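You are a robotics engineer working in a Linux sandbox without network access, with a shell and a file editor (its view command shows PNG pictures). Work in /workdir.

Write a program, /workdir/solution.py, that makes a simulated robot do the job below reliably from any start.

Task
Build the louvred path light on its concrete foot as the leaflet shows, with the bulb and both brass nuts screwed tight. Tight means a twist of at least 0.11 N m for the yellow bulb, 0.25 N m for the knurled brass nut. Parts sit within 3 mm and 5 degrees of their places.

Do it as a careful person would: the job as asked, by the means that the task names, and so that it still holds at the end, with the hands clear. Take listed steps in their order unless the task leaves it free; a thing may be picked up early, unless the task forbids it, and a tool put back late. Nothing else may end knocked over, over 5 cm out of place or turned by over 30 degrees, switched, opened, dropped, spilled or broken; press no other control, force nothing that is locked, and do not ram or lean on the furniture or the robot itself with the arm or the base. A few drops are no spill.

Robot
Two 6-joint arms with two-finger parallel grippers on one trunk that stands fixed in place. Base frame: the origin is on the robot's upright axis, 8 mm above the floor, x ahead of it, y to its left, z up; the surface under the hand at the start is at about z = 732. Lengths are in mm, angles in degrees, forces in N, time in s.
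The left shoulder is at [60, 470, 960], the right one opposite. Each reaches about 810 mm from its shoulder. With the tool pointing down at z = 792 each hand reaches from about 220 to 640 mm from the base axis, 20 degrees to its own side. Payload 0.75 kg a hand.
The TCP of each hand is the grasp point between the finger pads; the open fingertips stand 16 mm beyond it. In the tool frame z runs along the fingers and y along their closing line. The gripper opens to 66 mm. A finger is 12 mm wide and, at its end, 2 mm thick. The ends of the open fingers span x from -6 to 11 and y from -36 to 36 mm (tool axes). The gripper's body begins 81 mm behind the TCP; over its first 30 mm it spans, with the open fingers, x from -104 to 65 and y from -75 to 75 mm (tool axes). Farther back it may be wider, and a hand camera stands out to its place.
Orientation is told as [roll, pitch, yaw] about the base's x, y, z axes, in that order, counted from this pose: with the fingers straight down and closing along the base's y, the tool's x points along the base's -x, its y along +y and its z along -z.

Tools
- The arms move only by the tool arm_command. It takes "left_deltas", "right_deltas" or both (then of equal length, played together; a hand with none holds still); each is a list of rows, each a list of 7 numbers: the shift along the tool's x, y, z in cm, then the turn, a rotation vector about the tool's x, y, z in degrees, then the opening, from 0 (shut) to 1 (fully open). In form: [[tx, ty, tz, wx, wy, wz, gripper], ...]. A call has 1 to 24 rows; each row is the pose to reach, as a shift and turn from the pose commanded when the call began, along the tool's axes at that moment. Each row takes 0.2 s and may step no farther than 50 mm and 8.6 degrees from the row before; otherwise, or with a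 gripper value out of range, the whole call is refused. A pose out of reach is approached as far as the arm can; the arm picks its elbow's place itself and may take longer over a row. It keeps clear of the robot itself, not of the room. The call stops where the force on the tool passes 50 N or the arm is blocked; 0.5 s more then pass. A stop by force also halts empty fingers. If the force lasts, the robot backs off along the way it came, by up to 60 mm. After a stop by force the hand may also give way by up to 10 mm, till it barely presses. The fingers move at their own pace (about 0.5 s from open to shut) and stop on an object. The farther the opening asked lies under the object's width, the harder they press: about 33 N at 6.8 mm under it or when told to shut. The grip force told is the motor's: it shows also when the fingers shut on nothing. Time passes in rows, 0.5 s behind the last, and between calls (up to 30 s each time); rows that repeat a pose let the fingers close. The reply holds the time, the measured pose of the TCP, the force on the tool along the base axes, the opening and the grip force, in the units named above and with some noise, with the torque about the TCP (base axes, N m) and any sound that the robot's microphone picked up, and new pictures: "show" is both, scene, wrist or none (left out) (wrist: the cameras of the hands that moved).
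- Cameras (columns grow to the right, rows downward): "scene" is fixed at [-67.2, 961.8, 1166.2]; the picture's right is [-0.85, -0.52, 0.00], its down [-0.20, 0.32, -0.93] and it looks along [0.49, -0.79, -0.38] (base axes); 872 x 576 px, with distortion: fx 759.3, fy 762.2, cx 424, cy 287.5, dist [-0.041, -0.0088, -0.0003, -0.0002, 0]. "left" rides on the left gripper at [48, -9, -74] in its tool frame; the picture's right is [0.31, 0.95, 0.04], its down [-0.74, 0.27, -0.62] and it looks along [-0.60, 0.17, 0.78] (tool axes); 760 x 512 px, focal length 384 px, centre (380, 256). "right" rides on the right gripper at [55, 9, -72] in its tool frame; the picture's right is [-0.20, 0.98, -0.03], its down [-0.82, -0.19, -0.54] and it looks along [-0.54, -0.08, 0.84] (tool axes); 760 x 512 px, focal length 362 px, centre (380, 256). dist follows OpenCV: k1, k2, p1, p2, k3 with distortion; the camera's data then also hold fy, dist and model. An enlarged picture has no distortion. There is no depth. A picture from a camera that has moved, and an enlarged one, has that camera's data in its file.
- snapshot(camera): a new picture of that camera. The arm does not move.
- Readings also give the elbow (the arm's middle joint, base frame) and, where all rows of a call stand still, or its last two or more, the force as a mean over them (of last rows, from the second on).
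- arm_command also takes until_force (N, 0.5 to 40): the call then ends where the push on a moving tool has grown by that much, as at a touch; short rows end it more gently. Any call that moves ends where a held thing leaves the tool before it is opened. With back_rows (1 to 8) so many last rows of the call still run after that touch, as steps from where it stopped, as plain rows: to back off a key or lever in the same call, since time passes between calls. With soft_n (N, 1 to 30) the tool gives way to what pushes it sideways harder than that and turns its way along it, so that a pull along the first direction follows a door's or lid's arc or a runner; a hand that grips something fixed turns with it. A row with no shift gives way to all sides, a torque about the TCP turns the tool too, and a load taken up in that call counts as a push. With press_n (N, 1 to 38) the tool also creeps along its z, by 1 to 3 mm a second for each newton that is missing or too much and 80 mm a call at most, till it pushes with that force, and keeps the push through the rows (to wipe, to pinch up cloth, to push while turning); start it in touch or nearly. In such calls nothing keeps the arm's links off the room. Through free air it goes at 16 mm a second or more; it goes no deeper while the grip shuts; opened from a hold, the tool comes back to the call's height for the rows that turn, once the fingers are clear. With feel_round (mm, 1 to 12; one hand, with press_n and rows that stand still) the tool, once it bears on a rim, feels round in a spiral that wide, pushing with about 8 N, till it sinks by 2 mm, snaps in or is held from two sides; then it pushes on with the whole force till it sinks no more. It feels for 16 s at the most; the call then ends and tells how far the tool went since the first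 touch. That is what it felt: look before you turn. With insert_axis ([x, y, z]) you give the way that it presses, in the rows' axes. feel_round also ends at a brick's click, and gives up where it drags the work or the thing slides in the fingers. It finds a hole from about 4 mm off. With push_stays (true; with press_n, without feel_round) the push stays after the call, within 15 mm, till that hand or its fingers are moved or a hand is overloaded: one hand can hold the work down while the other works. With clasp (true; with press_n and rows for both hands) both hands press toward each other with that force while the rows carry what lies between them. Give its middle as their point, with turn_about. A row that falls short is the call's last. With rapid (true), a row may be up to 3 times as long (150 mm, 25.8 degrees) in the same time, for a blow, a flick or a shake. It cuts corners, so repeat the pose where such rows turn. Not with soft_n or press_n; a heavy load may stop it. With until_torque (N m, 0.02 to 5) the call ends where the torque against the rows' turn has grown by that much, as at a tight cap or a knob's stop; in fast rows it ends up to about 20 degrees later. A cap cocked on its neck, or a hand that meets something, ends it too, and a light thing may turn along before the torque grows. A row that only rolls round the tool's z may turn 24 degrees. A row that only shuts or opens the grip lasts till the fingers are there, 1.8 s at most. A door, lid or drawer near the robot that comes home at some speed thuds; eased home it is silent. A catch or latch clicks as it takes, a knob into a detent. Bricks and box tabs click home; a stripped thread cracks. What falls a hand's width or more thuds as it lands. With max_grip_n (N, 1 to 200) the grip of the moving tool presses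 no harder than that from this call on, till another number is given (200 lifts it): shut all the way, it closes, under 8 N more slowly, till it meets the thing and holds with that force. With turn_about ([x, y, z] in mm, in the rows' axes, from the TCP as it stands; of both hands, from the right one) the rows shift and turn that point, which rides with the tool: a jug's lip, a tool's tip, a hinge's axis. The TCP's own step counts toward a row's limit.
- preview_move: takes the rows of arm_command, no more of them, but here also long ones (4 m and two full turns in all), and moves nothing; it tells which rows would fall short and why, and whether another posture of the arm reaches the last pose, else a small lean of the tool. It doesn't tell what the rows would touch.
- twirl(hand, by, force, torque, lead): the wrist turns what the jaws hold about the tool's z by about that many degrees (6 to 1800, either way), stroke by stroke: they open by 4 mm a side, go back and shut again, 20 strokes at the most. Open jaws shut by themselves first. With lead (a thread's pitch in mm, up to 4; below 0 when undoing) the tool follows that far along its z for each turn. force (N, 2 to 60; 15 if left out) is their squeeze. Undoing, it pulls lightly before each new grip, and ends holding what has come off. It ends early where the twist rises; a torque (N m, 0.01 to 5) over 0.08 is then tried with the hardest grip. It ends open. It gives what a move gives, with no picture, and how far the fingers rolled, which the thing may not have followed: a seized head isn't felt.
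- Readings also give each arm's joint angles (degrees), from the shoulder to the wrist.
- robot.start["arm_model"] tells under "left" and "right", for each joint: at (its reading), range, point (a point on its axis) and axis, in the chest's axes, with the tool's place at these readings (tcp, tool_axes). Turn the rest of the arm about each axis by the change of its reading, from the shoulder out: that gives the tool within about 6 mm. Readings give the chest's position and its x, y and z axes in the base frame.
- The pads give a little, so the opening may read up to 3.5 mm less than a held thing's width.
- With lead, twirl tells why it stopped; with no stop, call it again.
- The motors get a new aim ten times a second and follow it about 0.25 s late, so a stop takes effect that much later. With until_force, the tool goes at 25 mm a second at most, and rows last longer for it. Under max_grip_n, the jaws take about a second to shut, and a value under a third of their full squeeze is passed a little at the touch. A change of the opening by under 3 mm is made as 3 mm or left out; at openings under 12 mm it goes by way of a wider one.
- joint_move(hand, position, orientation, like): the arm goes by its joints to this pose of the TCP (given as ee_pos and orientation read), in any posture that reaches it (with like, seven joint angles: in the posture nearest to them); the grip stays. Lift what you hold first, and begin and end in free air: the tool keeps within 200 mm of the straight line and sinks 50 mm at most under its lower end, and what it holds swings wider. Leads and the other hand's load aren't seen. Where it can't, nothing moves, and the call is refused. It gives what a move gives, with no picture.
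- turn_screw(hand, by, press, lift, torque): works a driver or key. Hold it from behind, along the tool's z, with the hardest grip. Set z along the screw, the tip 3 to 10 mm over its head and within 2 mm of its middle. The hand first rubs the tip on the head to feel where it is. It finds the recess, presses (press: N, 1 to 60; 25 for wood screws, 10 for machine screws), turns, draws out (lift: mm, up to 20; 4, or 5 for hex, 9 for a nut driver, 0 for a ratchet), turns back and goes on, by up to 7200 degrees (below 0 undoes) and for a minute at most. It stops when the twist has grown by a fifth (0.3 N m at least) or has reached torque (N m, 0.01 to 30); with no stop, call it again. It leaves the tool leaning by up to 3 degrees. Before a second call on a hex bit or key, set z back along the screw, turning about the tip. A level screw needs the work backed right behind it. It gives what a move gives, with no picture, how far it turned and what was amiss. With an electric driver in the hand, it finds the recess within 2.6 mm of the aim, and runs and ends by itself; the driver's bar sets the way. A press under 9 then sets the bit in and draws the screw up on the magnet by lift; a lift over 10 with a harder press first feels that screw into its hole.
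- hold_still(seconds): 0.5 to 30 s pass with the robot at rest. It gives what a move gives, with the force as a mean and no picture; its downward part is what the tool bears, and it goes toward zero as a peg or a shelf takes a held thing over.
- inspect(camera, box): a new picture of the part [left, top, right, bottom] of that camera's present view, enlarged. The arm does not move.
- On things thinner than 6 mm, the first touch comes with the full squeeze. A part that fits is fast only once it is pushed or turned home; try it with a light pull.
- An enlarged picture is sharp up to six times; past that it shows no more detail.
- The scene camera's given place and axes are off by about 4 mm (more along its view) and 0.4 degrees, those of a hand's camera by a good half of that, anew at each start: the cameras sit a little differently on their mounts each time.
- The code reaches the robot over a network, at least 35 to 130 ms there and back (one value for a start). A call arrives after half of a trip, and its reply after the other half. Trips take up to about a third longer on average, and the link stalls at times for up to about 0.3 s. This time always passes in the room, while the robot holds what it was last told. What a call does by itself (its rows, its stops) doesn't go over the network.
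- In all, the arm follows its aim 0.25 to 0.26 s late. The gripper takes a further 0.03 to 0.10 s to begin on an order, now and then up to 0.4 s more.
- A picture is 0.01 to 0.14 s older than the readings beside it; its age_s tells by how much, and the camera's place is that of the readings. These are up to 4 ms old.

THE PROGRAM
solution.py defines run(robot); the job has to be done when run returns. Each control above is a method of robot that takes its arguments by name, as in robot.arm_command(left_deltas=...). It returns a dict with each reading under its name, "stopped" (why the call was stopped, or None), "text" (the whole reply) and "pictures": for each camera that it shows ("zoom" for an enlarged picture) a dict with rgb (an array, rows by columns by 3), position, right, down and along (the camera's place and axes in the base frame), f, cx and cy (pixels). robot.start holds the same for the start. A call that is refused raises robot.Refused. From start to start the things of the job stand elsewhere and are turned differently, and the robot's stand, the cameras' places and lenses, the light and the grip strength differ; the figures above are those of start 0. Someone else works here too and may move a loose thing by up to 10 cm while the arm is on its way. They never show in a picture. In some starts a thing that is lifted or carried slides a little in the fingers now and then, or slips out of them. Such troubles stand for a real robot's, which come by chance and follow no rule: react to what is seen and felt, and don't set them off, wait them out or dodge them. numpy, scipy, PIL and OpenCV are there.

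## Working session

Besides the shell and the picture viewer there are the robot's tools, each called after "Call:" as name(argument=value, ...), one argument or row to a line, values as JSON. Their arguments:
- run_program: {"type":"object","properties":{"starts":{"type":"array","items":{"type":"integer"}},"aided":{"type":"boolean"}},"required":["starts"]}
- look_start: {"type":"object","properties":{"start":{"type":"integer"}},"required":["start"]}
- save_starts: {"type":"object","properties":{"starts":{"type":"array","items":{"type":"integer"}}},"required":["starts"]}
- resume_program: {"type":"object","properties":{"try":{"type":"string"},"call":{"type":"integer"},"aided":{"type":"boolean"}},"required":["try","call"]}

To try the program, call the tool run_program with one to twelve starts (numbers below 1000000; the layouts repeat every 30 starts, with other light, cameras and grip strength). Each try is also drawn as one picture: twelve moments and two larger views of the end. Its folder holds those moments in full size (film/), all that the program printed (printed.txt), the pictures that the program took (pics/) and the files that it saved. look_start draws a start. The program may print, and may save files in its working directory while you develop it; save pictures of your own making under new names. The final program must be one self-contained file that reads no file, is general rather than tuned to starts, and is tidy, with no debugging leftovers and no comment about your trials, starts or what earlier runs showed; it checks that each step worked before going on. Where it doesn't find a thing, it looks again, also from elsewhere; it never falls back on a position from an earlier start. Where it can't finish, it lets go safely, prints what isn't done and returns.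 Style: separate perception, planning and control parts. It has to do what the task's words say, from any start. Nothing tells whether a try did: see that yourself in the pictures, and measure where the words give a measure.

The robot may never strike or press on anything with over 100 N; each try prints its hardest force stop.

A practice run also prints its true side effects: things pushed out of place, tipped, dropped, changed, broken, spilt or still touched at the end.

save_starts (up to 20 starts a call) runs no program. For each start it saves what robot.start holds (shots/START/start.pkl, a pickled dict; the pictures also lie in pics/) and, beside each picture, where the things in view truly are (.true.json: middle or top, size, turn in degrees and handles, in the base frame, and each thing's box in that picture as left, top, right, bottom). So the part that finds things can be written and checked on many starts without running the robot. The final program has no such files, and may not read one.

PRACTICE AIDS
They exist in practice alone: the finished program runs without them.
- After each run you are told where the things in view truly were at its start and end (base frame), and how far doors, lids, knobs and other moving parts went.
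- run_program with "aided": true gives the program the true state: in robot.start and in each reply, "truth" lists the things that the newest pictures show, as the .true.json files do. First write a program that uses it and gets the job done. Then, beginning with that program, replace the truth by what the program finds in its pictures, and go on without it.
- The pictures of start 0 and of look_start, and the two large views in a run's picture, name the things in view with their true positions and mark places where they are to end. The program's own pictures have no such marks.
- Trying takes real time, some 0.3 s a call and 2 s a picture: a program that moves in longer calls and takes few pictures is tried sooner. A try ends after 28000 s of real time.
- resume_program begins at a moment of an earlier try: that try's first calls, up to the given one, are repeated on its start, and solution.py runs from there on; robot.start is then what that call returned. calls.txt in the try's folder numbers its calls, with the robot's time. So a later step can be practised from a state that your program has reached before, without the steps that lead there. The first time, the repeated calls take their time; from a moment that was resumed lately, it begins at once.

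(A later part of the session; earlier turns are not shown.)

```bash
cd /workdir && cat src/f_grasps.py src/e_paths.py
```

```text
# =====================================================================================
# Planning: grasps, transfers and screwing strokes
# =====================================================================================

APPROACH = 45.0   # the fingers come in straight over this distance
LIFT = 30.0       # and a part leaves and meets the bench straight over this one
HOVER = 22.0      # a part is lined up this far above its guide
LEAST_GAP = 1.2
NECK_IN_SIGHT = 53.0
STROKE_STEP = 5.0
WORK_REACH = 430.0  # the distance from the shoulder at which a hand is most nimble


@dataclass(frozen=True)
class Grip:
    """Where the fingers meet a part, and how far the tool may swing from its axis about their closing line."""
    height: float
    width: float
    depth: float
    swings: tuple
    offset: float = 0.0
    lean: float = 0.0
    spreads: bool = False
    cost: float = 0.0

    def pose(self, scale, swing, ahead=2.5):
        return (shift([0, scale * self.offset, scale * self.height]) @ turn("x", self.lean) @ turn("y", swing)
                @ FINGERS_DOWN @ shift([-ahead, 0, -self.depth]))

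    def opening(self, scale, margin):
        """The opening that leaves each finger that far off the part."""
        return min(scale * self.width + (-2 if self.spreads else 2) * margin, FULL_OPENING)


GRIPS = {
    FOOT: [Grip(52.0, 26.5, 12.0, (0, 60))],
    TUBE: [Grip(19.0, 15.0, 14.0, (0, 130)), Grip(14.1, 28.2, 14.0, (0, 0), lean=90.0, cost=1.0)],
    NUT: [Grip(8.5, 21.4, 13.0, (0, 110)), Grip(7.5, 15.0, 14.0, (0, 0), lean=90.0, cost=1.0)],
    BULB: [Grip(GLOBE_HEIGHT, 2 * GLOBE_RADIUS, 9.0, (0, 140))],
    JAR: [Grip(60.0, 53.2, 10.0, (0, 100)), Grip(28.0, 53.2, 10.0, (110, 180), cost=0.3)],
    HOOD: [Grip(34.5, 17.0, 13.0, (0, 60))],
    # A louvre's skirt is too slanted to pinch: hook under its rim where that stands free, or spread in its hole.
    RING: [Grip(8.4, 39.0, 12.0, (0, 40), offset=side * 46.5, lean=side * -20.0) for side in (-1, 1)]
    + [Grip(13.0, 46.2, 12.0, (0, 20), spreads=True, cost=0.8), Grip(13.0, 44.0, 11.0, (30, 50), spreads=True, cost=4.0)],
}


def symmetries(part):
    """The motions that leave a part as it was."""
    if part.shape.has_twins:
        return turn("z", [0, 180])
    spins = turn("z", np.arange(0, 360, 15))
    if part.shape not in (TUBE, NUT):
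        return spins
    return np.vstack([spins, shift(UP * part.scale * part.shape.height) @ turn("x", 180) @ spins])


def grasps_of(part):
    """Pairs of a grip and the tool's pose in the part's frame."""
    spins = np.arange(0, 180, 10) if part.shape.has_twins else [0]
    return [(grip, turn("z", spin) @ grip.pose(part.scale, swing)) for grip in GRIPS[part.shape] for spin in spins
            for swing in range(-170, 181, 10) if grip.swings[0] <= abs(swing) <= grip.swings[1]]


def posture_cost(model, tools):
    tilt = angle_between(tools[..., :3, 2], -UP)
    costs, fair = np.full(tilt.shape, np.inf), tilt < 66
    joints = model.solve(tools[fair])
    costs[fair] = strain(joints) + np.nan_to_num(joints[:, 5] / 300) ** 2 + (tilt[fair] / 65) ** 3
    return costs


def gap_cost(gap):
    return np.inf if gap < LEAST_GAP else 0.12 * max(4.5 - gap, 0) ** 2


@dataclass
class Hold:
    """A hand at a part: where part and tool are, the free pose before it, and the opening on the way."""
    hand: str
    grip: Grip
    pose: np.ndarray
    tool: np.ndarray
    before: np.ndarray
    opening: float
    cost: float


class Holds:
    """The ways for one arm to hold a part, by pose and grasp. Each is checked for room when first wanted.

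    The ways lead from each pose to the free pose before it; without them the tool comes along its fingers.
    """

    def __init__(self, space, part, grasps, poses, ways=None):
        self.space, self.part, self.grasps, self.poses, self.ways = space, part, grasps, np.array(poses), ways
        self.local = symmetries(part) @ np.array([pose for _, pose in grasps])[:, None]
        own = [grip.cost + gap_cost(1 + gripper_distance(apply(inverse(pose), part.scale * part.shape.skin),
                                                         grip.opening(part.scale, 5))) for grip, pose in grasps]
        self.options = np.array([posture_cost(space.model, pose @ self.local) for pose in self.poses])
        self.burden(np.reshape(own, (-1, 1)) / 2)
        self.checked = {}

    def burden(self, costs):
        """Adds costs by pose, grasp and symmetry."""
        self.options += costs
        self.costs = self.options.min(2)
        return self

    def confirm(self, place, grasp):
        """The cheapest hold, if it was checked before; else checks it, which may raise its cost, and gives None."""
        key = place, grasp, self.options[place, grasp].argmin()
        if key in self.checked:
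            return self.checked[key]
        grip, tool = self.grasps[grasp][0], self.poses[place] @ self.local[key[1:]]
        way = -APPROACH * tool[:3, 2] if self.ways is None else self.ways[place]
        tools = shift(np.linspace(0, way, int(norm(way) / 14) + 2)) @ tool
        gap, opening = -np.inf, None
        for margin in (5.5, 3.2):
            trial = replace(self.space, opening=grip.opening(self.part.scale, margin))
            room = min(trial.way_gap(tools), margin)
            gap, opening = (room, trial.opening) if room > gap else (gap, opening)
            if not -2 < room < 3.2:
                break
        self.options[key] += gap_cost(gap)
        self.costs[place, grasp] = self.options[place, grasp].min()
        self.checked[key] = Hold(self.space.model.hand, grip, self.poses[place], tool, tools[-1], opening,
                                 self.options[key])
        return None


def cheapest(costs):
    return np.unravel_index(costs.argmin(), costs.shape)


def settled(part):
    """The part's pose, spun (where that changes nothing) so that one closing line of its grasps is level."""
    if part.shape.has_twins or abs(part.axis[2]) > 0.95:
        return part.pose
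    return pose_along(part.axis, part.pose[:3, 3], UP)


def resting_poses(scene, part):
    """Poses in which the part can be set down on free patches of the board, with a cost for tight ones."""
    bench, radius, length = scene.bench, part.scale * part.shape.radius, part.scale * part.shape.height
    spots = apply(bench.board, lattice(np.arange(-120, 121, 12), np.arange(-300, 301, 12), [0]))
    lane = np.linspace(scene.foot.pose[:3, 3], scene.station[:3, 3], 10)[:, None] + 20 * UP
    points = np.vstack([scene.points(part), *(lane + 35 * circle(12)), *(lane + 72 * circle(40))])
    room = cKDTree(points[points[:, 2] > bench.top + 2, :2]).query(spots[:, :2])[0] - radius
    room = np.minimum(room, 1.5 * (bench.inset(spots) - min(radius, 22)))
    chosen = []
    for i in np.argsort(-room):
        if room[i] > 7 and all(norm(spots[i] - spots[j]) > 45 for j in chosen):
            chosen.append(i)
    standing = [] if part.shape is BULB else turn("z", np.arange(0, 180, 20) if part.shape.has_twins else [0])
    lying = [] if part.shape.has_twins else (turn("z", np.arange(0, 180 if part.shape in (TUBE, NUT) else 360, 45))
                                             @ shift([length / 2, 0, radius]) @ turn("y", -90))
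    options = [(shift(spots[i]) @ pose, cost + 8 / (room[i] - reach)) for i in chosen
               for poses, cost, reach in ((standing, 0, 0), (lying, 1, max(length / 2 - radius, 0)))
               for pose in poses if room[i] - reach > 7]
    return [pose for pose, _ in options], np.array([cost for _, cost in options])


def seat_holds(space, scene, part, seat, grasps):
    """The holds in which a part can be let go at its seat; one that slides down its guide may be let go higher."""
    foot, heights = scene.foot, [seat.height]
    if seat.shape is TUBE:
        heights = np.arange(seat.height, ROD_TOP - 14, 12.0)
    elif seat.shape is RING:
        heights = seat.entry - np.array([8.0, 6.5, 5.0])
    elif seat.shape in THREADS:
        heights = [seat.height + THREADS[seat.shape].length - 1]
    start = HOVER + (SOCKET_TOP + BULB.height - 20 if seat.shape is JAR else seat.entry)
    holds = Holds(space, part, grasps, [seat.pose(foot, height) for height in heights],
                  [foot.scale * (start - height) * foot.axis for height in heights])
    if seat.shape is BULB:  # the camera has to see its neck past the globe
        eyes = np.array([pose @ space.model.mount() for _, pose in grasps])[:, :3, 3]
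        holds.burden(np.where(angle_between(eyes - UP * GLOBE_HEIGHT, UP) < NECK_IN_SIGHT, np.inf, 0)[:, None])
    return holds.burden(np.subtract(heights, heights[0])[:, None, None] / 30)


class Itinerary:
    """Plans a part's way to its seat: straight there, or by way of a resting place where it is grasped anew."""

    DETOUR = 1.2
    UNPROVEN = 12.0

    def __init__(self, scene, models, worker, part, seat):
        self.scene, self.worker, self.part, self.seat = scene, worker, part, seat
        self.spaces = {hand: Space(model, scene.bench, scene.points(part)) for hand, model in models.items()}
        self.grasps = grasps_of(part)

    def at_seat(self, grasps):
        return seat_holds(self.spaces[self.worker], self.scene, self.part, self.seat, grasps)

    @cached_property
    def mounts(self):
        return self.at_seat(self.grasps)

    @cached_property
    def rests(self):
        return resting_poses(self.scene, self.part)

    @cached_property
    def regrasps(self):
        return Holds(self.spaces[self.worker], self.part, self.grasps, self.rests[0])

    @staticmethod
    def straight(picks, mounts):
        """The cheapest pick (if any is wanted) and mount with one grasp, as (cost, pick, mount)."""
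        for _ in range(3000):
            costs = mounts.costs + (picks.costs if picks else 0)
            place, grasp = cheapest(costs)
            if not np.isfinite(costs[place, grasp]):
                break
            pick = picks.confirm(0, grasp) if picks else True
            if pick and (mount := mounts.confirm(place, grasp)):
                return costs[place, grasp], pick, mount
        return np.inf, None, None

    def by_rest(self, hand, picks, grasps):
        """The cheapest pick (if any is wanted) and rest, counting the way on from there, as (cost, pick, rest)."""
        poses, tightness = self.rests
        if not poses:
            return np.inf, None, None
        puts = Holds(self.spaces[hand], self.part, grasps, poses, [UP * LIFT] * len(poses)).burden(tightness[:, None, None])
        rough = self.UNPROVEN + np.abs(norm(puts.poses[:, :2, 3] - SHOULDER[self.worker][:2]) - 450) / 60
        for _ in range(4000):
            onward = self.regrasps.costs + (self.mounts.costs.min(0) if self.seat else 0)
            costs = puts.costs + (picks.costs if picks else 0) + np.minimum(onward.min(1), rough)[:, None]
            place, grasp = cheapest(costs)
            if not np.isfinite(costs[place, grasp]):
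                break
            pick, again = picks.confirm(0, grasp) if picks else True, onward[place].argmin()
            if not (pick and (put := puts.confirm(place, grasp))):
                continue
            if onward[place, again] > rough[place] or self.regrasps.confirm(place, again) and (
                    not self.seat or self.mounts.confirm(self.mounts.costs[:, again].argmin(), again)):
                return costs[place, grasp] + self.DETOUR, pick, put
        return np.inf, None, None

    def first_leg(self, shunned=()):
        """The pick to begin with and whether it leads straight to the seat; None if the part cannot be grasped."""
        picks = {hand: Holds(space, self.part, self.grasps, [settled(self.part)]) for hand, space in self.spaces.items()}
        for failed in shunned:
            holds = picks[failed.hand]
            tools = (holds.poses[0] @ holds.local)[..., :3, :3]
            holds.burden(1.5 * np.exp(4 * ((tools * failed.tool[:3, :3]).sum((-1, -2)) - 3)))
        legs = [(*self.straight(picks[self.worker], self.mounts), True)] if self.seat else []
        if not legs or legs[0][0] > 3.0:
            legs += [(*self.by_rest(hand, holds, self.grasps), False) for hand, holds in picks.items()
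                     if np.isfinite(holds.costs).any()]
        cost, pick, _, direct = min(legs, key=lambda leg: leg[0], default=(np.inf, None, None, False))
        return cost, pick, direct


def distance_from_way(points, start, ends):
    """The least level distance of some points from the straight way to each end."""
    offsets, ways = points[:, :2] - start[:2], ends[:, :2] - start[:2]
    shares = np.clip(ways @ offsets.T / (norm(ways)[:, None] ** 2 + 1e-6), 0, 1)
    return norm(offsets - shares[..., None] * ways[:, None]).min(1)


def plan_station(scene, hand):
    """Where on the board the hand can work on the foot from straight above, and the parts that lie in the way."""
    bench, foot = scene.bench, scene.foot
    start, radius = foot.pose[:3, 3], foot.scale * FOOT.radius
    spots = apply(bench.board, lattice(np.arange(-90, 91, 10), np.arange(-100, 261, 10), [0]))
    if foot.axis[2] > 0.999 and bench.inset(start) > 35:
        spots = np.vstack([start, spots])
    length = norm(spots - start)
    reach = norm((spots - SHOULDER[hand])[:, :2]) - WORK_REACH
    costs = (reach / 55) ** 2 + np.maximum(reach - 75, 0) / 4 + length / 200 + (length > 0)
    loose, blocks = scene.loose(), []
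    for part in loose + bench.fixtures:
        now = distance_from_way(part.skin, start, start[None])[0]
        blocks.append(distance_from_way(part.skin, start, spots) < min(radius + 7, now - 0.5))
        room = cKDTree(part.skin[:, :2]).query(spots[:, :2])[0] - radius
        costs += np.where(blocks[-1], 2.5, 1.5 * np.clip(1 - room / 35, 0, 1)) if part in loose else 99 * blocks[-1]
    best = costs.argmin()
    return pose_along(UP, spots[best], foot.pose[:3, 0]), [part for part, block in zip(loose, blocks) if block[best]]


def plan_slide(scene, model, station):
    """The hold on the foot's socket with which it can be slid to the station, or None."""
    foot, grip = scene.foot, GRIPS[FOOT][0]
    opening = grip.opening(foot.scale, 5)
    local = np.vstack(symmetries(foot) @ np.array([pose for _, pose in grasps_of(foot)])[:, None])
    costs = posture_cost(model, foot.pose @ local) + posture_cost(model, station @ local)
    space, holds = Space(model, scene.bench, scene.points(foot), opening), []
    for i in np.flatnonzero(np.isfinite(costs)):
        approach = local[i] @ shift(np.linspace(0, -APPROACH * UP, 4))
        approach = np.vstack([approach, raised(approach[-1], 30)[None], raised(approach[-1], 60)[None]])
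        gap = min(gripper_distance(apply(inverse(tool), foot.scale * FOOT.skin), opening) for tool in approach)
        cost = costs[i] + gap_cost(gap)
        if cost < min((hold.cost for hold in holds), default=np.inf):
            way = [blend(foot.pose, station, t) @ local[i] for t in np.linspace(0, 1, 12)]
            if space.way_gap([*way, *foot.pose @ approach[:4], *station @ approach[:4]]) > 4:
                holds.append(Hold(model.hand, grip, foot.pose, way[0], foot.pose @ approach[3], opening, cost))
    return holds[-1] if holds else None


def plan_stroke(space, part):
    """The tool's poses (in the part's frame) for a long clockwise stroke about the part's axis."""
    local = turn("z", np.arange(360, -360, -STROKE_STEP)) @ GRIPS[part.shape][0].pose(part.scale, 0, 0)
    joints = space.model.solve(part.pose @ local)
    fair = np.tile([abs(posture[5]) < 145 and space.arm_gap(posture) > 1.8 for posture in np.split(joints, 2)[0]], 2)
    runs, count = ndimage.label(fair)
    strokes = [np.flatnonzero(runs == n + 1)[1:-1] for n in range(count)]
    return local[max(strokes, key=lambda run: len(run) - np.abs(joints[run, 5]).max() / 90, default=[])]
# =====================================================================================
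# Planning: free paths and viewpoints
# =====================================================================================

JOINT_RANGE = np.array([[-110, -40, 30, -100, 12, -168], [110, 66, 158, 100, 121, 168]], float)
FINGER_FACES = [np.unique(ConvexHull(piece).equations.round(6), axis=0) for piece in FINGER_PIECES]
BODY_CORNERS = np.vstack([lattice(*box.T) for box in BODY_BOXES])
STAND = np.vstack([lattice([80, 120, 158], np.arange(-600, 600, 8), [790, 850])]
                  + [SHOULDER[hand] + radius * circle(24) + UP * z
                     for hand in HANDS for radius, z in ((90, -80), (55, -30), (55, 30))])
TRAVEL_GAP = 18.0


def strain(joints):
    """How awkward a posture is: about 0 in mid-range, 1 at a limit, infinite beyond it."""
    spare = np.nan_to_num(np.minimum(joints - JOINT_RANGE[0], JOINT_RANGE[1] - joints), nan=-1.0)
    return np.where((spare > 0).all(-1), np.exp(-np.abs(spare) / 14).sum(-1), np.inf)


def gripper_distance(points, opening):
    """Distance (rather less than more) of points in the tool frame from the gripper."""
    folded = np.column_stack([points[:, 0], np.abs(points[:, 1]) - opening / 2, points[:, 2], np.ones(len(points))])
    folded = folded[(np.abs(folded[:, :3] - [0, 12, -32]) < [70, 55, 90]).all(1)]
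    gaps = [(faces @ folded.T).max(0) for faces in FINGER_FACES]
    gaps += [np.maximum(low - points, points - high).T.max(0) for low, high in BODY_BOXES]
    return np.concatenate(gaps).min(initial=40.0)


def joint_path(hand, start, goal, stride=50.0, swing=16.0, least=1):
    """Steps from one set of joint angles to another, none longer than the stride or wider than the swing."""
    for count in itertools.count(least):
        path = np.linspace(start, goal, count + 1)
        poses = forward(hand, path)
        steps = inverse(poses[:-1]) @ poses[1:]
        if norm(steps[:, :3, 3]).max() <= stride and norm(rotation_vector(steps)).max() <= swing:
            return list(path[1:])


def straight_path(model, start, goal, stride, swing=6.0):
    """Joint angles along the straight way between two poses of the tool."""
    step = inverse(start) @ goal
    count = int(max(norm(step[:3, 3]) / stride, norm(rotation_vector(step)) / swing)) + 1
    return list(model.solve(np.array([blend(start, goal, (i + 1) / count) for i in range(count)])))


@dataclass
class Space:
    """The room that one arm has among some points, with its opening and its load (posed in the tool frame)."""
    model: ArmModel
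    bench: Bench
    points: np.ndarray
    opening: float = FULL_OPENING
    load: Part = None

    @cached_property
    def outline(self):
        finger = np.vstack(FINGER_PIECES) + [0, self.opening / 2, 0]
        return np.vstack([finger, finger * [1, -1, 1], BODY_CORNERS] + ([self.load.skin[::3]] if self.load else []))

    def gap(self, tool):
        """The least distance of the gripper and its load from anything."""
        near = apply(inverse(tool), self.points[norm(self.points - apply(tool, [0, 0, -60])) < 210])
        outline = apply(tool, self.outline)
        gap = min(gripper_distance(near, self.opening), (outline[:, 2] - self.bench.ground(outline)).min())
        if self.load:
            return self.load.distance(near[norm(near - self.load.centre) < self.load.size + 40]).min(initial=gap)
        return gap

    def arm_gap(self, joints):
        told = forward(self.model.hand, joints - self.model.errors[:6])
        own = gripper_distance(apply(inverse(told), STAND), FULL_OPENING) - 10
        _, elbow, wrist, tool = self.model.stand() @ np.array(link_poses(self.model.hand, joints))
        offsets = self.points[self.points[:, 2] > min(wrist[2, 3], elbow[2, 3]) - 90] - elbow[:3, 3]
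        aside = offsets - np.clip(offsets @ elbow[:3, 0], 0, FOREARM)[:, None] * elbow[:3, 0]
        return min(own, self.gap(tool), (norm(aside) - FOREARM_RADIUS).min(initial=40.0))

    def way_gap(self, tools):
        """The least gap over some poses of the tool; minus infinity if one is out of reach."""
        postures, least = self.model.solve(np.asarray(tools)), np.inf
        if not np.isfinite(strain(postures)).all():
            return -np.inf
        for joints in postures:
            least = min(least, self.arm_gap(joints))
            if least < 0:
                break
        return least

    def at_height(self, joints, height):
        """The posture with the tool at that height: straight up where the arm reaches, else by the shoulder."""
        tool = self.model.tool(joints)
        moved = self.model.solve(raised(tool, height - tool[2, 3]))
        if np.isfinite(strain(moved)):
            return moved
        reach = norm((tool[:3, 3] - SHOULDER[self.model.hand])[:2])
        return joints - [0, np.degrees((height - tool[2, 3]) / reach), 0, 0, 0, 0]

    def is_free(self, corners, gap=TRAVEL_GAP):
        return all(self.arm_gap(joints) > gap for start, goal in zip(corners, corners[1:])
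                   for joints in joint_path(self.model.hand, start, goal, 14, 8))

    def exit(self, joints, level):
        """Corners of a free way up till hand and load are above a level: straight, or first a little aside."""
        tool = self.model.tool(joints)
        gap = min(self.arm_gap(joints) - 1, TRAVEL_GAP / 3)
        height = tool[2, 3] + max(level - apply(tool, self.outline)[:, 2].min(), 0)
        for aside in np.vstack([np.zeros(3), 20 * circle(8), 50 * circle(8)]):
            corner = self.model.solve(shift(aside) @ tool)
            if np.isfinite(strain(corner)) or not aside.any():
                corners = [corner, self.at_height(corner, height)]
                if self.is_free([joints, *corners], gap):
                    return corners
        return None

    def crossing(self, start, goal):
        """Corners of a free way across that climbs as late as it can and comes down as soon as it can."""
        low, high = self.model.tool(np.array([start, goal]))[:, 2, 3]
        if low > high:
            return self.crossing(goal, start)[::-1]
        for joints in np.linspace(goal, start, 14):
            corners = [self.at_height(joints, low), self.at_height(joints, high), goal]
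            if np.isfinite(strain(corners[0])) and self.is_free(corners) and self.is_free([corners[0], start]):
                return [start, *corners]
        return []

    def route(self, start, goal, level):
        """Corners of a free way between two postures (up, across above the level, down); a load is kept low."""
        tools = self.model.tool(np.array([start, goal]))
        lowest = min(apply(tool, self.outline)[:, 2].min() for tool in tools)
        if norm((tools[1] - tools[0])[:2, 3]) < 50 or lowest > level:
            gap = min(self.arm_gap(start) - 1, self.arm_gap(goal) - 1, TRAVEL_GAP)
            if self.is_free([start, goal], TRAVEL_GAP if np.abs(goal - start).max() > 12 else gap):
                return [goal]
            level = lowest + 20
        first = None
        for height in level + np.arange(0, 300, 20):
            up, down = self.exit(start, height), self.exit(goal, height)
            first = first or up
            if not (up and down and self.is_free([up[-1], down[-1]])):
                continue
            low_way = self.crossing(first[-1], down[-1]) if self.load else []
            return [*(first + low_way if low_way else up), *down[::-1], goal]
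        return None

    def viewpoints(self, target, distance, directions):
        """Postures from which the camera sees the target ahead of the fingers, best first, for each direction."""
        mount = self.model.mount()
        sight = pose_along(mount[:3, :3] @ [0.0, -0.36, 1.0], mount[:3, 3]) @ shift([0, 0, distance])
        for direction in directions:
            tools = pose_along(-direction, target) @ turn("z", np.arange(0, 360, 15)) @ inverse(sight)
            postures = self.model.solve(tools)
            costs = strain(postures) + 0.5 * (1 + tools[:, 2, 2]) + np.abs(postures[:, 5]) / 600
            order = [i for i in np.argsort(costs) if np.isfinite(costs[i]) and tools[i, 2, 2] < -0.4]
            yield next((postures[i] for i in order if self.arm_gap(postures[i]) > TRAVEL_GAP), None)
```

```bash
cd /workdir && cat src/d_finding.py
```

```text
# =====================================================================================
# Perception: finding the parts and the bench
# =====================================================================================

CONVINCING = {FOOT: 0.42, HOOD: 0.42, RING: 0.45, BULB: 0.4, JAR: 0.36, TUBE: 0.38, NUT: 0.38, ROD_END: 0.3}


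def log_colours(view):
    """Red, green and blue on a log scale, with the grey of the fingers as white balance."""
    logs = np.log(view.levels[0].astype(np.float32) + 8)
    grey = np.median(np.vstack([logs[~view.clear][::50], np.zeros(3, np.float32)]), 0)
    return cv2.split(logs - (grey - grey.mean()))


def darkness(red, green, blue):
    return -(red + green + blue) / 3


def paleness(red, green, blue):
    return -2 * np.minimum(np.hypot(red - green, green - blue), 0.3)


def whiteness(red, green, blue):
    return paleness(red, green, blue) + 0.5 * (blue - np.median(blue[::8, ::8]))


def yellowness(red, green, blue):
    return np.maximum(np.minimum(red, green) - blue, 0.35) / 2


def woodiness(red, green, blue):
    return np.clip((red - green) / 0.15, -1, 1) * (green - blue > 0.08)


def edginess(red, green, blue):
    lines = blur(np.abs(blur(green, 0.7) - blur(green, 2.0)), 0.8)
    return lines / (lines + 0.04)


def cue_volume(views, cue, chart, heights, known=()):
    """The views' mean cue over the chart at each height, leaving out what the known parts cover."""
    total = np.zeros((len(heights), *chart.shape, 2), np.float32)
    for view in views:
        seen = view.clear.astype(np.uint8)
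        for part in known:
            if (apply(inverse(view.pose), part.centre)[2]) > part.size:
                cv2.fillConvexPoly(seen, cv2.convexHull(view.project(part.skin).astype(np.int32)), 0)
        seen = cv2.erode(seen, None, iterations=2)
        image = np.dstack([cue(*log_colours(view)) * seen, seen]).astype(np.float32)
        for layer, height in zip(total, heights):
            layer += chart.warp(view, image, height)
    return total[..., 0] / (total[..., 1] + 0.5)


def peaks(layer, spacing, count):
    """Cells of the highest local maxima."""
    cells = np.argwhere((layer == ndimage.maximum_filter(layer, spacing)) & (layer > 0))
    return cells[np.argsort(-layer[tuple(cells.T)])[:count]]


def find_board(views, height, scale):
    """The pose of the board's top, with its long side along y."""
    chart = Chart(1)
    wood = cue_volume(views, woodiness, chart, [height])[0]

    def best_at(angle):
        frame = shift(np.r_[chart.CORNER + chart.EXTENT / 2, height]) @ turn("z", angle) @ shift([-400, -600, 0])
        onto = (shift(np.r_[-chart.CORNER, 0]) @ frame)[np.ix_([1, 0], [1, 0, 3])]
        squared = cv2.warpAffine(wood, onto, (1200, 800), flags=cv2.WARP_INVERSE_MAP)
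        cover = cv2.blur(squared, tuple(int(n * scale / 2) * 2 + 1 for n in BOARD_SIZE[1::-1]))
        return cover.max(), angle, frame @ shift([*np.unravel_index(cover.argmax(), cover.shape), 0])

    rough = max(map(best_at, np.arange(-60, 61, 3)))[1]
    return max(map(best_at, rough + np.arange(-3, 3, 0.2)))[2]


def find_leaflet(points, table):
    """The slanted leaflet among the room's points: a pose at its lower edge (z is its normal), and its width."""
    points = points[(points[:, 2] > table + 15) & (points[:, 0] > 520) & (points[:, 0] < 1100) & (points[:, 1] < 560)]
    a, b, c = points[np.random.default_rng(0).integers(len(points), size=(3, 600))]
    normals = unit(np.cross(b - a, c - a))
    close = (np.abs(((points - a[:, None]) * normals[:, None]).sum(2)) < 3) & (norm(normals[:, :2]) > 0.5)[:, None]
    sheet = points[close[close.sum(1).argmax()]]
    normal = np.linalg.svd(sheet - sheet.mean(0))[2][2]
    normal *= np.sign(normal[2])
    pose = pose_along(normal, sheet.mean(0), UP)
    low, high = np.percentile(apply(inverse(pose), sheet)[:, 1], [1, 99])
    width = max(high - low + 30, 830 - (high - low))
    return pose @ shift([(table - pose[2, 3]) / pose[2, 0], (low + high) / 2, 0]), width


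class Bench:
    """What stays put: the table, the board with its pegs, the leaflet and the things around."""

    def __init__(self, views, height, room, scale):
        self.scale, self.top, self.table = scale, height, height - scale * BOARD_SIZE[2]
        self.board = find_board(views, height, scale)
        self.half = scale * BOARD_SIZE[:2] / 2
        self.fixtures = [Part(shape, self.board @ shift([scale * x, scale * y, 0]), scale)
                         for shape, x, y in BOARD_FIXTURES]
        self.leaflet, width = find_leaflet(room, self.table)
        sheet = apply(self.leaflet, lattice(np.arange(0, 320, 8), np.arange(-width / 2, width / 2, 8), [0]))
        rim = np.vstack([lattice(np.linspace(-1, 1, 100), [-1, 1], [0]), lattice([-1, 1], np.linspace(-1, 1, 220), [0])])
        clutter = room[(room[:, 2] > height + 25) & (self.inset(room) < -60) & (room[:, 0] > 300)]
        self.points = np.vstack([sheet, apply(self.board, rim * np.r_[self.half, 0]), clutter]
                                + [fixture.skin for fixture in self.fixtures])

    def inset(self, points):
        """How far the points lie inside the board's edge."""
        return (self.half - np.abs((points[..., :2] - self.board[:2, 3]) @ self.board[:2, :2])).min(-1)

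    def ground(self, points):
        return np.where(self.inset(points) > -1, self.top, self.table)


@dataclass
class Scene:
    """What is known of the work: the bench, all parts, and the seat of each that is mounted."""
    bench: Bench
    parts: list
    mounted: dict = field(default_factory=dict)
    station: np.ndarray = None  # where the foot is to stand

    @property
    def foot(self):
        return next(part for part in self.parts if part.shape is FOOT)

    def loose(self):
        return [part for part in self.parts if part not in self.mounted and part.shape is not FOOT]

    def missing(self, shape):
        return KIT[shape] - sum(part.shape is shape for part in self.parts)

    def besides(self, part):
        return [other for other in self.parts if other is not part]

    def screens(self, part, unless=()):
        """The parts that may hide this one."""
        return [other for other in self.besides(part)
                if other.shape is not JAR and other not in unless and norm(other.centre - part.centre) < 220]

    def lamp(self):
        """The foot with its plates and what is above them as riders, and the parts that may hide them."""
        foot, plates, crown = self.foot, [], []
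        for part in sorted(self.mounted, key=lambda part: self.mounted[part].height):
            if part.shape.has_twins:
                plates, crown = plates + [part], []
            elif part.shape in (TUBE, NUT):
                crown.append(part)
        riders = tuple(part.at(inverse(foot.pose) @ part.pose) for part in plates + crown)
        return replace(foot, riders=riders), self.screens(foot, plates + crown)

    def move_lamp(self, motion):
        for part in (self.foot, *self.mounted):
            part.pose = motion @ part.pose

    def points(self, without=None):
        return np.vstack([self.bench.points] + [part.skin for part in self.besides(without)])


FAIR_AGREEMENT = 0.4
LAMP_AGREEMENT = 0.2
ON_BOARD = (6, 6, 0.7, 0.5, 0.5, 8)
KIT = {HOOD: 1, RING: 2, FOOT: 1, BULB: 1, JAR: 1, NUT: 2, TUBE: 6}
CUES = {HOOD: darkness, RING: darkness, FOOT: paleness, BULB: yellowness, JAR: edginess, NUT: yellowness, TUBE: whiteness}


def stances(shape, scale, tilts, step):
    """Poses of a part that rests at these tilts, turned all round, from the ground below its middle."""
    middle = GLOBE_HEIGHT if shape is BULB else shape.height / 2
    poses = []
    for tilt in tilts:
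        tipped = turn("y", tilt) @ shift(-UP * scale * middle)
        tipped = raised(tipped, -apply(tipped, scale * shape.skin)[:, 2].min())
        poses.extend(turn("z", np.arange(0, 360, step) if tilt % 180 else [0]) @ tipped)
    return poses


def template(shape):
    """Points at which a part shows its cue, and points around it at which it does not."""
    if shape is JAR:
        rims = shape.corners[shape.corners[:, 12] > 0, :3][::2]
        return rims, rims * [1.2, 1.2, 1]
    reach = 4 + shape.radius / 4
    points = np.random.default_rng(0).uniform([-shape.radius - reach] * 2 + [-reach],
                                              [shape.radius + reach] * 2 + [shape.height + reach], (9000, 3))
    distance = shape.distance(points)
    return points[(distance < 0) & (distance > -5)][:100], points[(distance > 3) & (distance < reach + 2)][:200]


def likely_places(views, bench, shape, known, count):
    """Places on the bench above which the part's colour or rims show best, standing or lying."""
    chart, scale, (on, off) = Chart(2), bench.scale, template(shape)
    pitch = 2 if shape is JAR else 4
    heights = np.arange(bench.table, bench.top + scale * min(shape.height, JAR.height) + 8, pitch)
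    volume = np.pad(cue_volume(views, CUES[shape], chart, heights, known), ((0, 0), (50, 50), (50, 50)), "edge")
    floor = chart.points(bench.ground(chart.points(0)))
    within = (bench.inset(floor) > -190) & ((floor - bench.leaflet[:3, 3]) @ bench.leaflet[:3, 2] > 0)

    def mean_cue(points, ground):
        points = points[(points[:, 2] > -1) & (points[:, 2] + ground < heights[-1])]
        cells = np.rint((points + UP * (ground - bench.table)) / [2, 2, pitch]).astype(int) + [50, 50, 0]
        return sum(volume[k, i:i + chart.shape[0], j:j + chart.shape[1]] for i, j, k in cells) / len(cells)

    def score(pose):
        layers = [mean_cue(apply(pose, scale * on), ground) - mean_cue(apply(pose, scale * off), ground)
                  for ground in (bench.top, bench.table)]
        return np.where(floor[..., 2] == bench.top, *layers) * within

    places = []
    for tilt in (0,) if shape.has_twins else (0, 90):
        scores = np.max([score(pose) for pose in stances(shape, scale, [tilt], 8 if shape is JAR else 45)], 0)
        found = floor[tuple(peaks(scores, int(shape.radius) + 5, count).T)]
        places += [place for place in found if all(norm(place - other) > 7 for other in places)]
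    return places


def nearest_views(views, part, count=8):
    seeing = [view for view in views if view.shows(view.project(part.skin[::10])).mean() > 0.6]
    return sorted(seeing, key=lambda view: norm(view.eye - part.centre))[:count]


def redness(bulb, views):
    """How much redder than yellow a bulb is: there are amber ones about."""
    logs = [np.subtract(*log_colours(view)[:2])[tuple(np.rint(pixel[::-1]).astype(int))] for view in views
            if view.shows(pixel := view.project(bulb.point(GLOBE_HEIGHT)))]
    return max(np.median(logs or 0) - 0.22, 0)


def judged(part, views, others, spread):
    """How well the views bear out a part once it is fitted to them, and the fitted part."""
    part = fit_outline(find_neck(part, views, others) if part.shape is BULB else part, views,
                       (3, 3, 2, 1.4, 1, 1)[2 * (part.shape.radius < 15):], others, spread)
    in_sight = np.mean([visible_share(part, view, others) for view in views] or 0)
    doubt = 2 * redness(part, views[:5]) if part.shape is BULB else 0
    return agreement(part, views, others) * min(in_sight / 0.7, 1) - doubt, part


def fit_near(place, shape, views, scene, growth):
    """The part that fits best near a place, however it rests there, as judged."""
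    bench = scene.bench
    upright = Part(shape, make_pose(bench.board[:3, :3], place), bench.scale)
    views, others = nearest_views(views, upright), scene.screens(upright)
    grounds = np.unique(bench.ground(place + (upright.size + 8) * circle(8))) - place[2]
    if shape.has_twins:
        poses, search = stances(shape, bench.scale, (0, 5.5, 9.5), 45), (36, 3)
    else:
        tilts = (0, 90, 72) if shape is BULB else (0, 90, 180) if len(grounds) == 1 else (0, 90, 180, 30, 60)
        poses, search = stances(shape, bench.scale, tilts, 8 if shape is JAR else 16), (9, 1.5)
    part = best_shift([upright.at(raised(upright.pose, ground) @ pose) for ground in grounds for pose in poses],
                      views[:5], *search, others)
    return judged(part, views, others, (5, 5, 2, 8, 8, 10, growth))


def fits_on_bench(views, scene, shape, growth=1e-5):
    return [fit_near(place, shape, views, scene, growth)
            for place in likely_places(views, scene.bench, shape, scene.parts, 2 * KIT[shape] + 6)]


def fits_at_lamp(views, scene, shape):
    """Judged fits of a part that has fallen on the lamp or against it, in any pose."""
    foot, views = scene.foot, nearest_views(views, scene.foot, 10)
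    model = Part(shape, shift(-UP * foot.scale * shape.height / 2), foot.scale)
    step, reach = 2.2 + shape.radius / 22, 60 + shape.radius
    across = np.arange(-reach, reach, step)
    spots = apply(foot.pose, lattice(across, across, np.arange(5, ROD_TOP + 25, step)))
    gaps = np.min([part.distance(spots) for part in (foot, *scene.mounted)], 0)
    spots = spots[(gaps < min(model.size, 45)) & (gaps > (shape.radius / 2 if shape.radius < 20 else -np.inf))]
    axes = sphere(int(40 + 3 * model.size))
    found = []
    for axis in axes[axes[:, 2] > (0.4 if shape.has_twins else -2 if shape in (BULB, JAR) else -0.1)]:
        trial = model.at(pose_along(axis, foot.centre) @ model.pose)
        scores = scan(trial, views[:6], shift(spots - foot.centre), step)
        found += [(scores[i], trial.at(shift(spots[i] - foot.centre) @ trial.pose)) for i in np.argsort(-scores)[:4]]
    trials = []
    for _, trial in sorted(found, key=lambda option: -option[0]):
        if len(trials) < 16 and is_apart(trial, scene.parts, 2 * step) and all(
                norm(trial.centre - other.centre) > 2 * step for other in trials):
            trials.append(trial)
    return [judged(fit_outline(trial, views, (1.5 * step, step, step), scene.screens(trial)), views,
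                   scene.screens(trial), (5, 5, 5, 10, 10, 10, 1e-5)) for trial in trials]


def is_apart(part, others, overlap=3.0):
    return all(other.distance(part.skin).min() > -overlap and norm(other.centre - part.centre) > 9 for other in others)


def add_parts(views, scene, fits):
    """Adds the best of some fits to the scene, as far as parts of their shape are missing."""
    DBG['found'] = fits  #D
    say('found', *[f'{p.shape.name}{p.centre.round()}{p.axis[2]:.1f}:{a:.2f}' for a, p in sorted(fits, key=lambda f: -f[0])[:scene.missing(fits[0][1].shape) + 1]]) if fits else 0  #D
    for backing, part in sorted(fits, key=lambda option: -option[0]):
        if backing > FAIR_AGREEMENT and scene.missing(part.shape) > 0 and is_apart(part, scene.parts):
            scene.parts.append(find_spin(part, nearest_views(views, part), scene.screens(part))
                               if part.shape.has_twins else part)


def find_lamp(views, scene, reach):
    """Moves the foot and all on it to where the views show them, within the reach; False if they do not."""
    start, spread = scene.foot.pose, (*ON_BOARD, 1e-5)

    def move_to(seen):
        scene.move_lamp(seen.pose @ inverse(scene.foot.pose))
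        return scene.lamp()

    lamp, others = scene.lamp()
    lamp, others = move_to(best_shift([lamp], views, reach, 2.5, others if reach < 40 else ()))
    lamp, others = move_to(fit_outline(lamp, views, (3, 2, 1), others, spread))
    if support(lamp, views, others, telltales_only=True) < 0.45:
        lamp, others = move_to(find_spin(lamp, views, others))
    move_to(fit_outline(lamp, views, (2, 1, 0.6, 0.6), others, spread))
    lamp, others = scene.lamp()
    say('  foot', (lamp.pose - start)[:3, 3], rotation_vector(lamp.pose @ inverse(start)), support(lamp, views, others), agreement(lamp, views, others), support(lamp, views, others, telltales_only=True), *[snap(v, [lamp, *others]) for v in views[:2]])  #D
    if agreement(lamp, views, others) > LAMP_AGREEMENT:
        return True
    scene.move_lamp(start @ inverse(lamp.pose))
    return False


def take_stock(views, scene, seat=None):
    """Drops the parts that are no longer where they were, and looks for all that are missing, also at this seat."""
    def seen_again(part):
        near, others = nearest_views(views, part), scene.screens(part)
        seen = fit_outline(part, near, (2, 1.4, 1), others, (2, 2, 1, 3, 3, 5, 1e-5))
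        say('   still', part.shape.name, seen.centre - part.centre, agreement(seen, near, others))  #D
        return agreement(seen, near, others), seen

    for part in scene.loose() + [part for part in scene.parts if part.shape is FOOT and not scene.mounted]:
        if seen_again(part)[0] < FAIR_AGREEMENT:
            scene.parts.remove(part)
    if scene.mounted and find_lamp(nearest_views(views, scene.foot, 4), scene, 110) and seat not in scene.mounted.values():
        trials = [Part(seat.shape, seat.pose(scene.foot, height), scene.bench.scale)
                  for height in np.arange(seat.height, seat.entry + 1, 3)]
        backing, fallen = max(map(seen_again, trials), key=lambda option: option[0])
        if backing > FAIR_AGREEMENT:
            scene.parts = [part for part in scene.parts if part.shape is not seat.shape or norm(part.centre - fallen.centre) > 9]
            scene.parts.append(fallen)
            scene.mounted[fallen] = seat
    for shape in KIT:
        if scene.missing(shape) > 0:
            add_parts(views, scene, fits_on_bench(views, scene, shape))
    for shape in KIT:
        if scene.missing(shape) > 0 and not scene.missing(FOOT):
            add_parts(views, scene, fits_at_lamp(views, scene, shape))
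```

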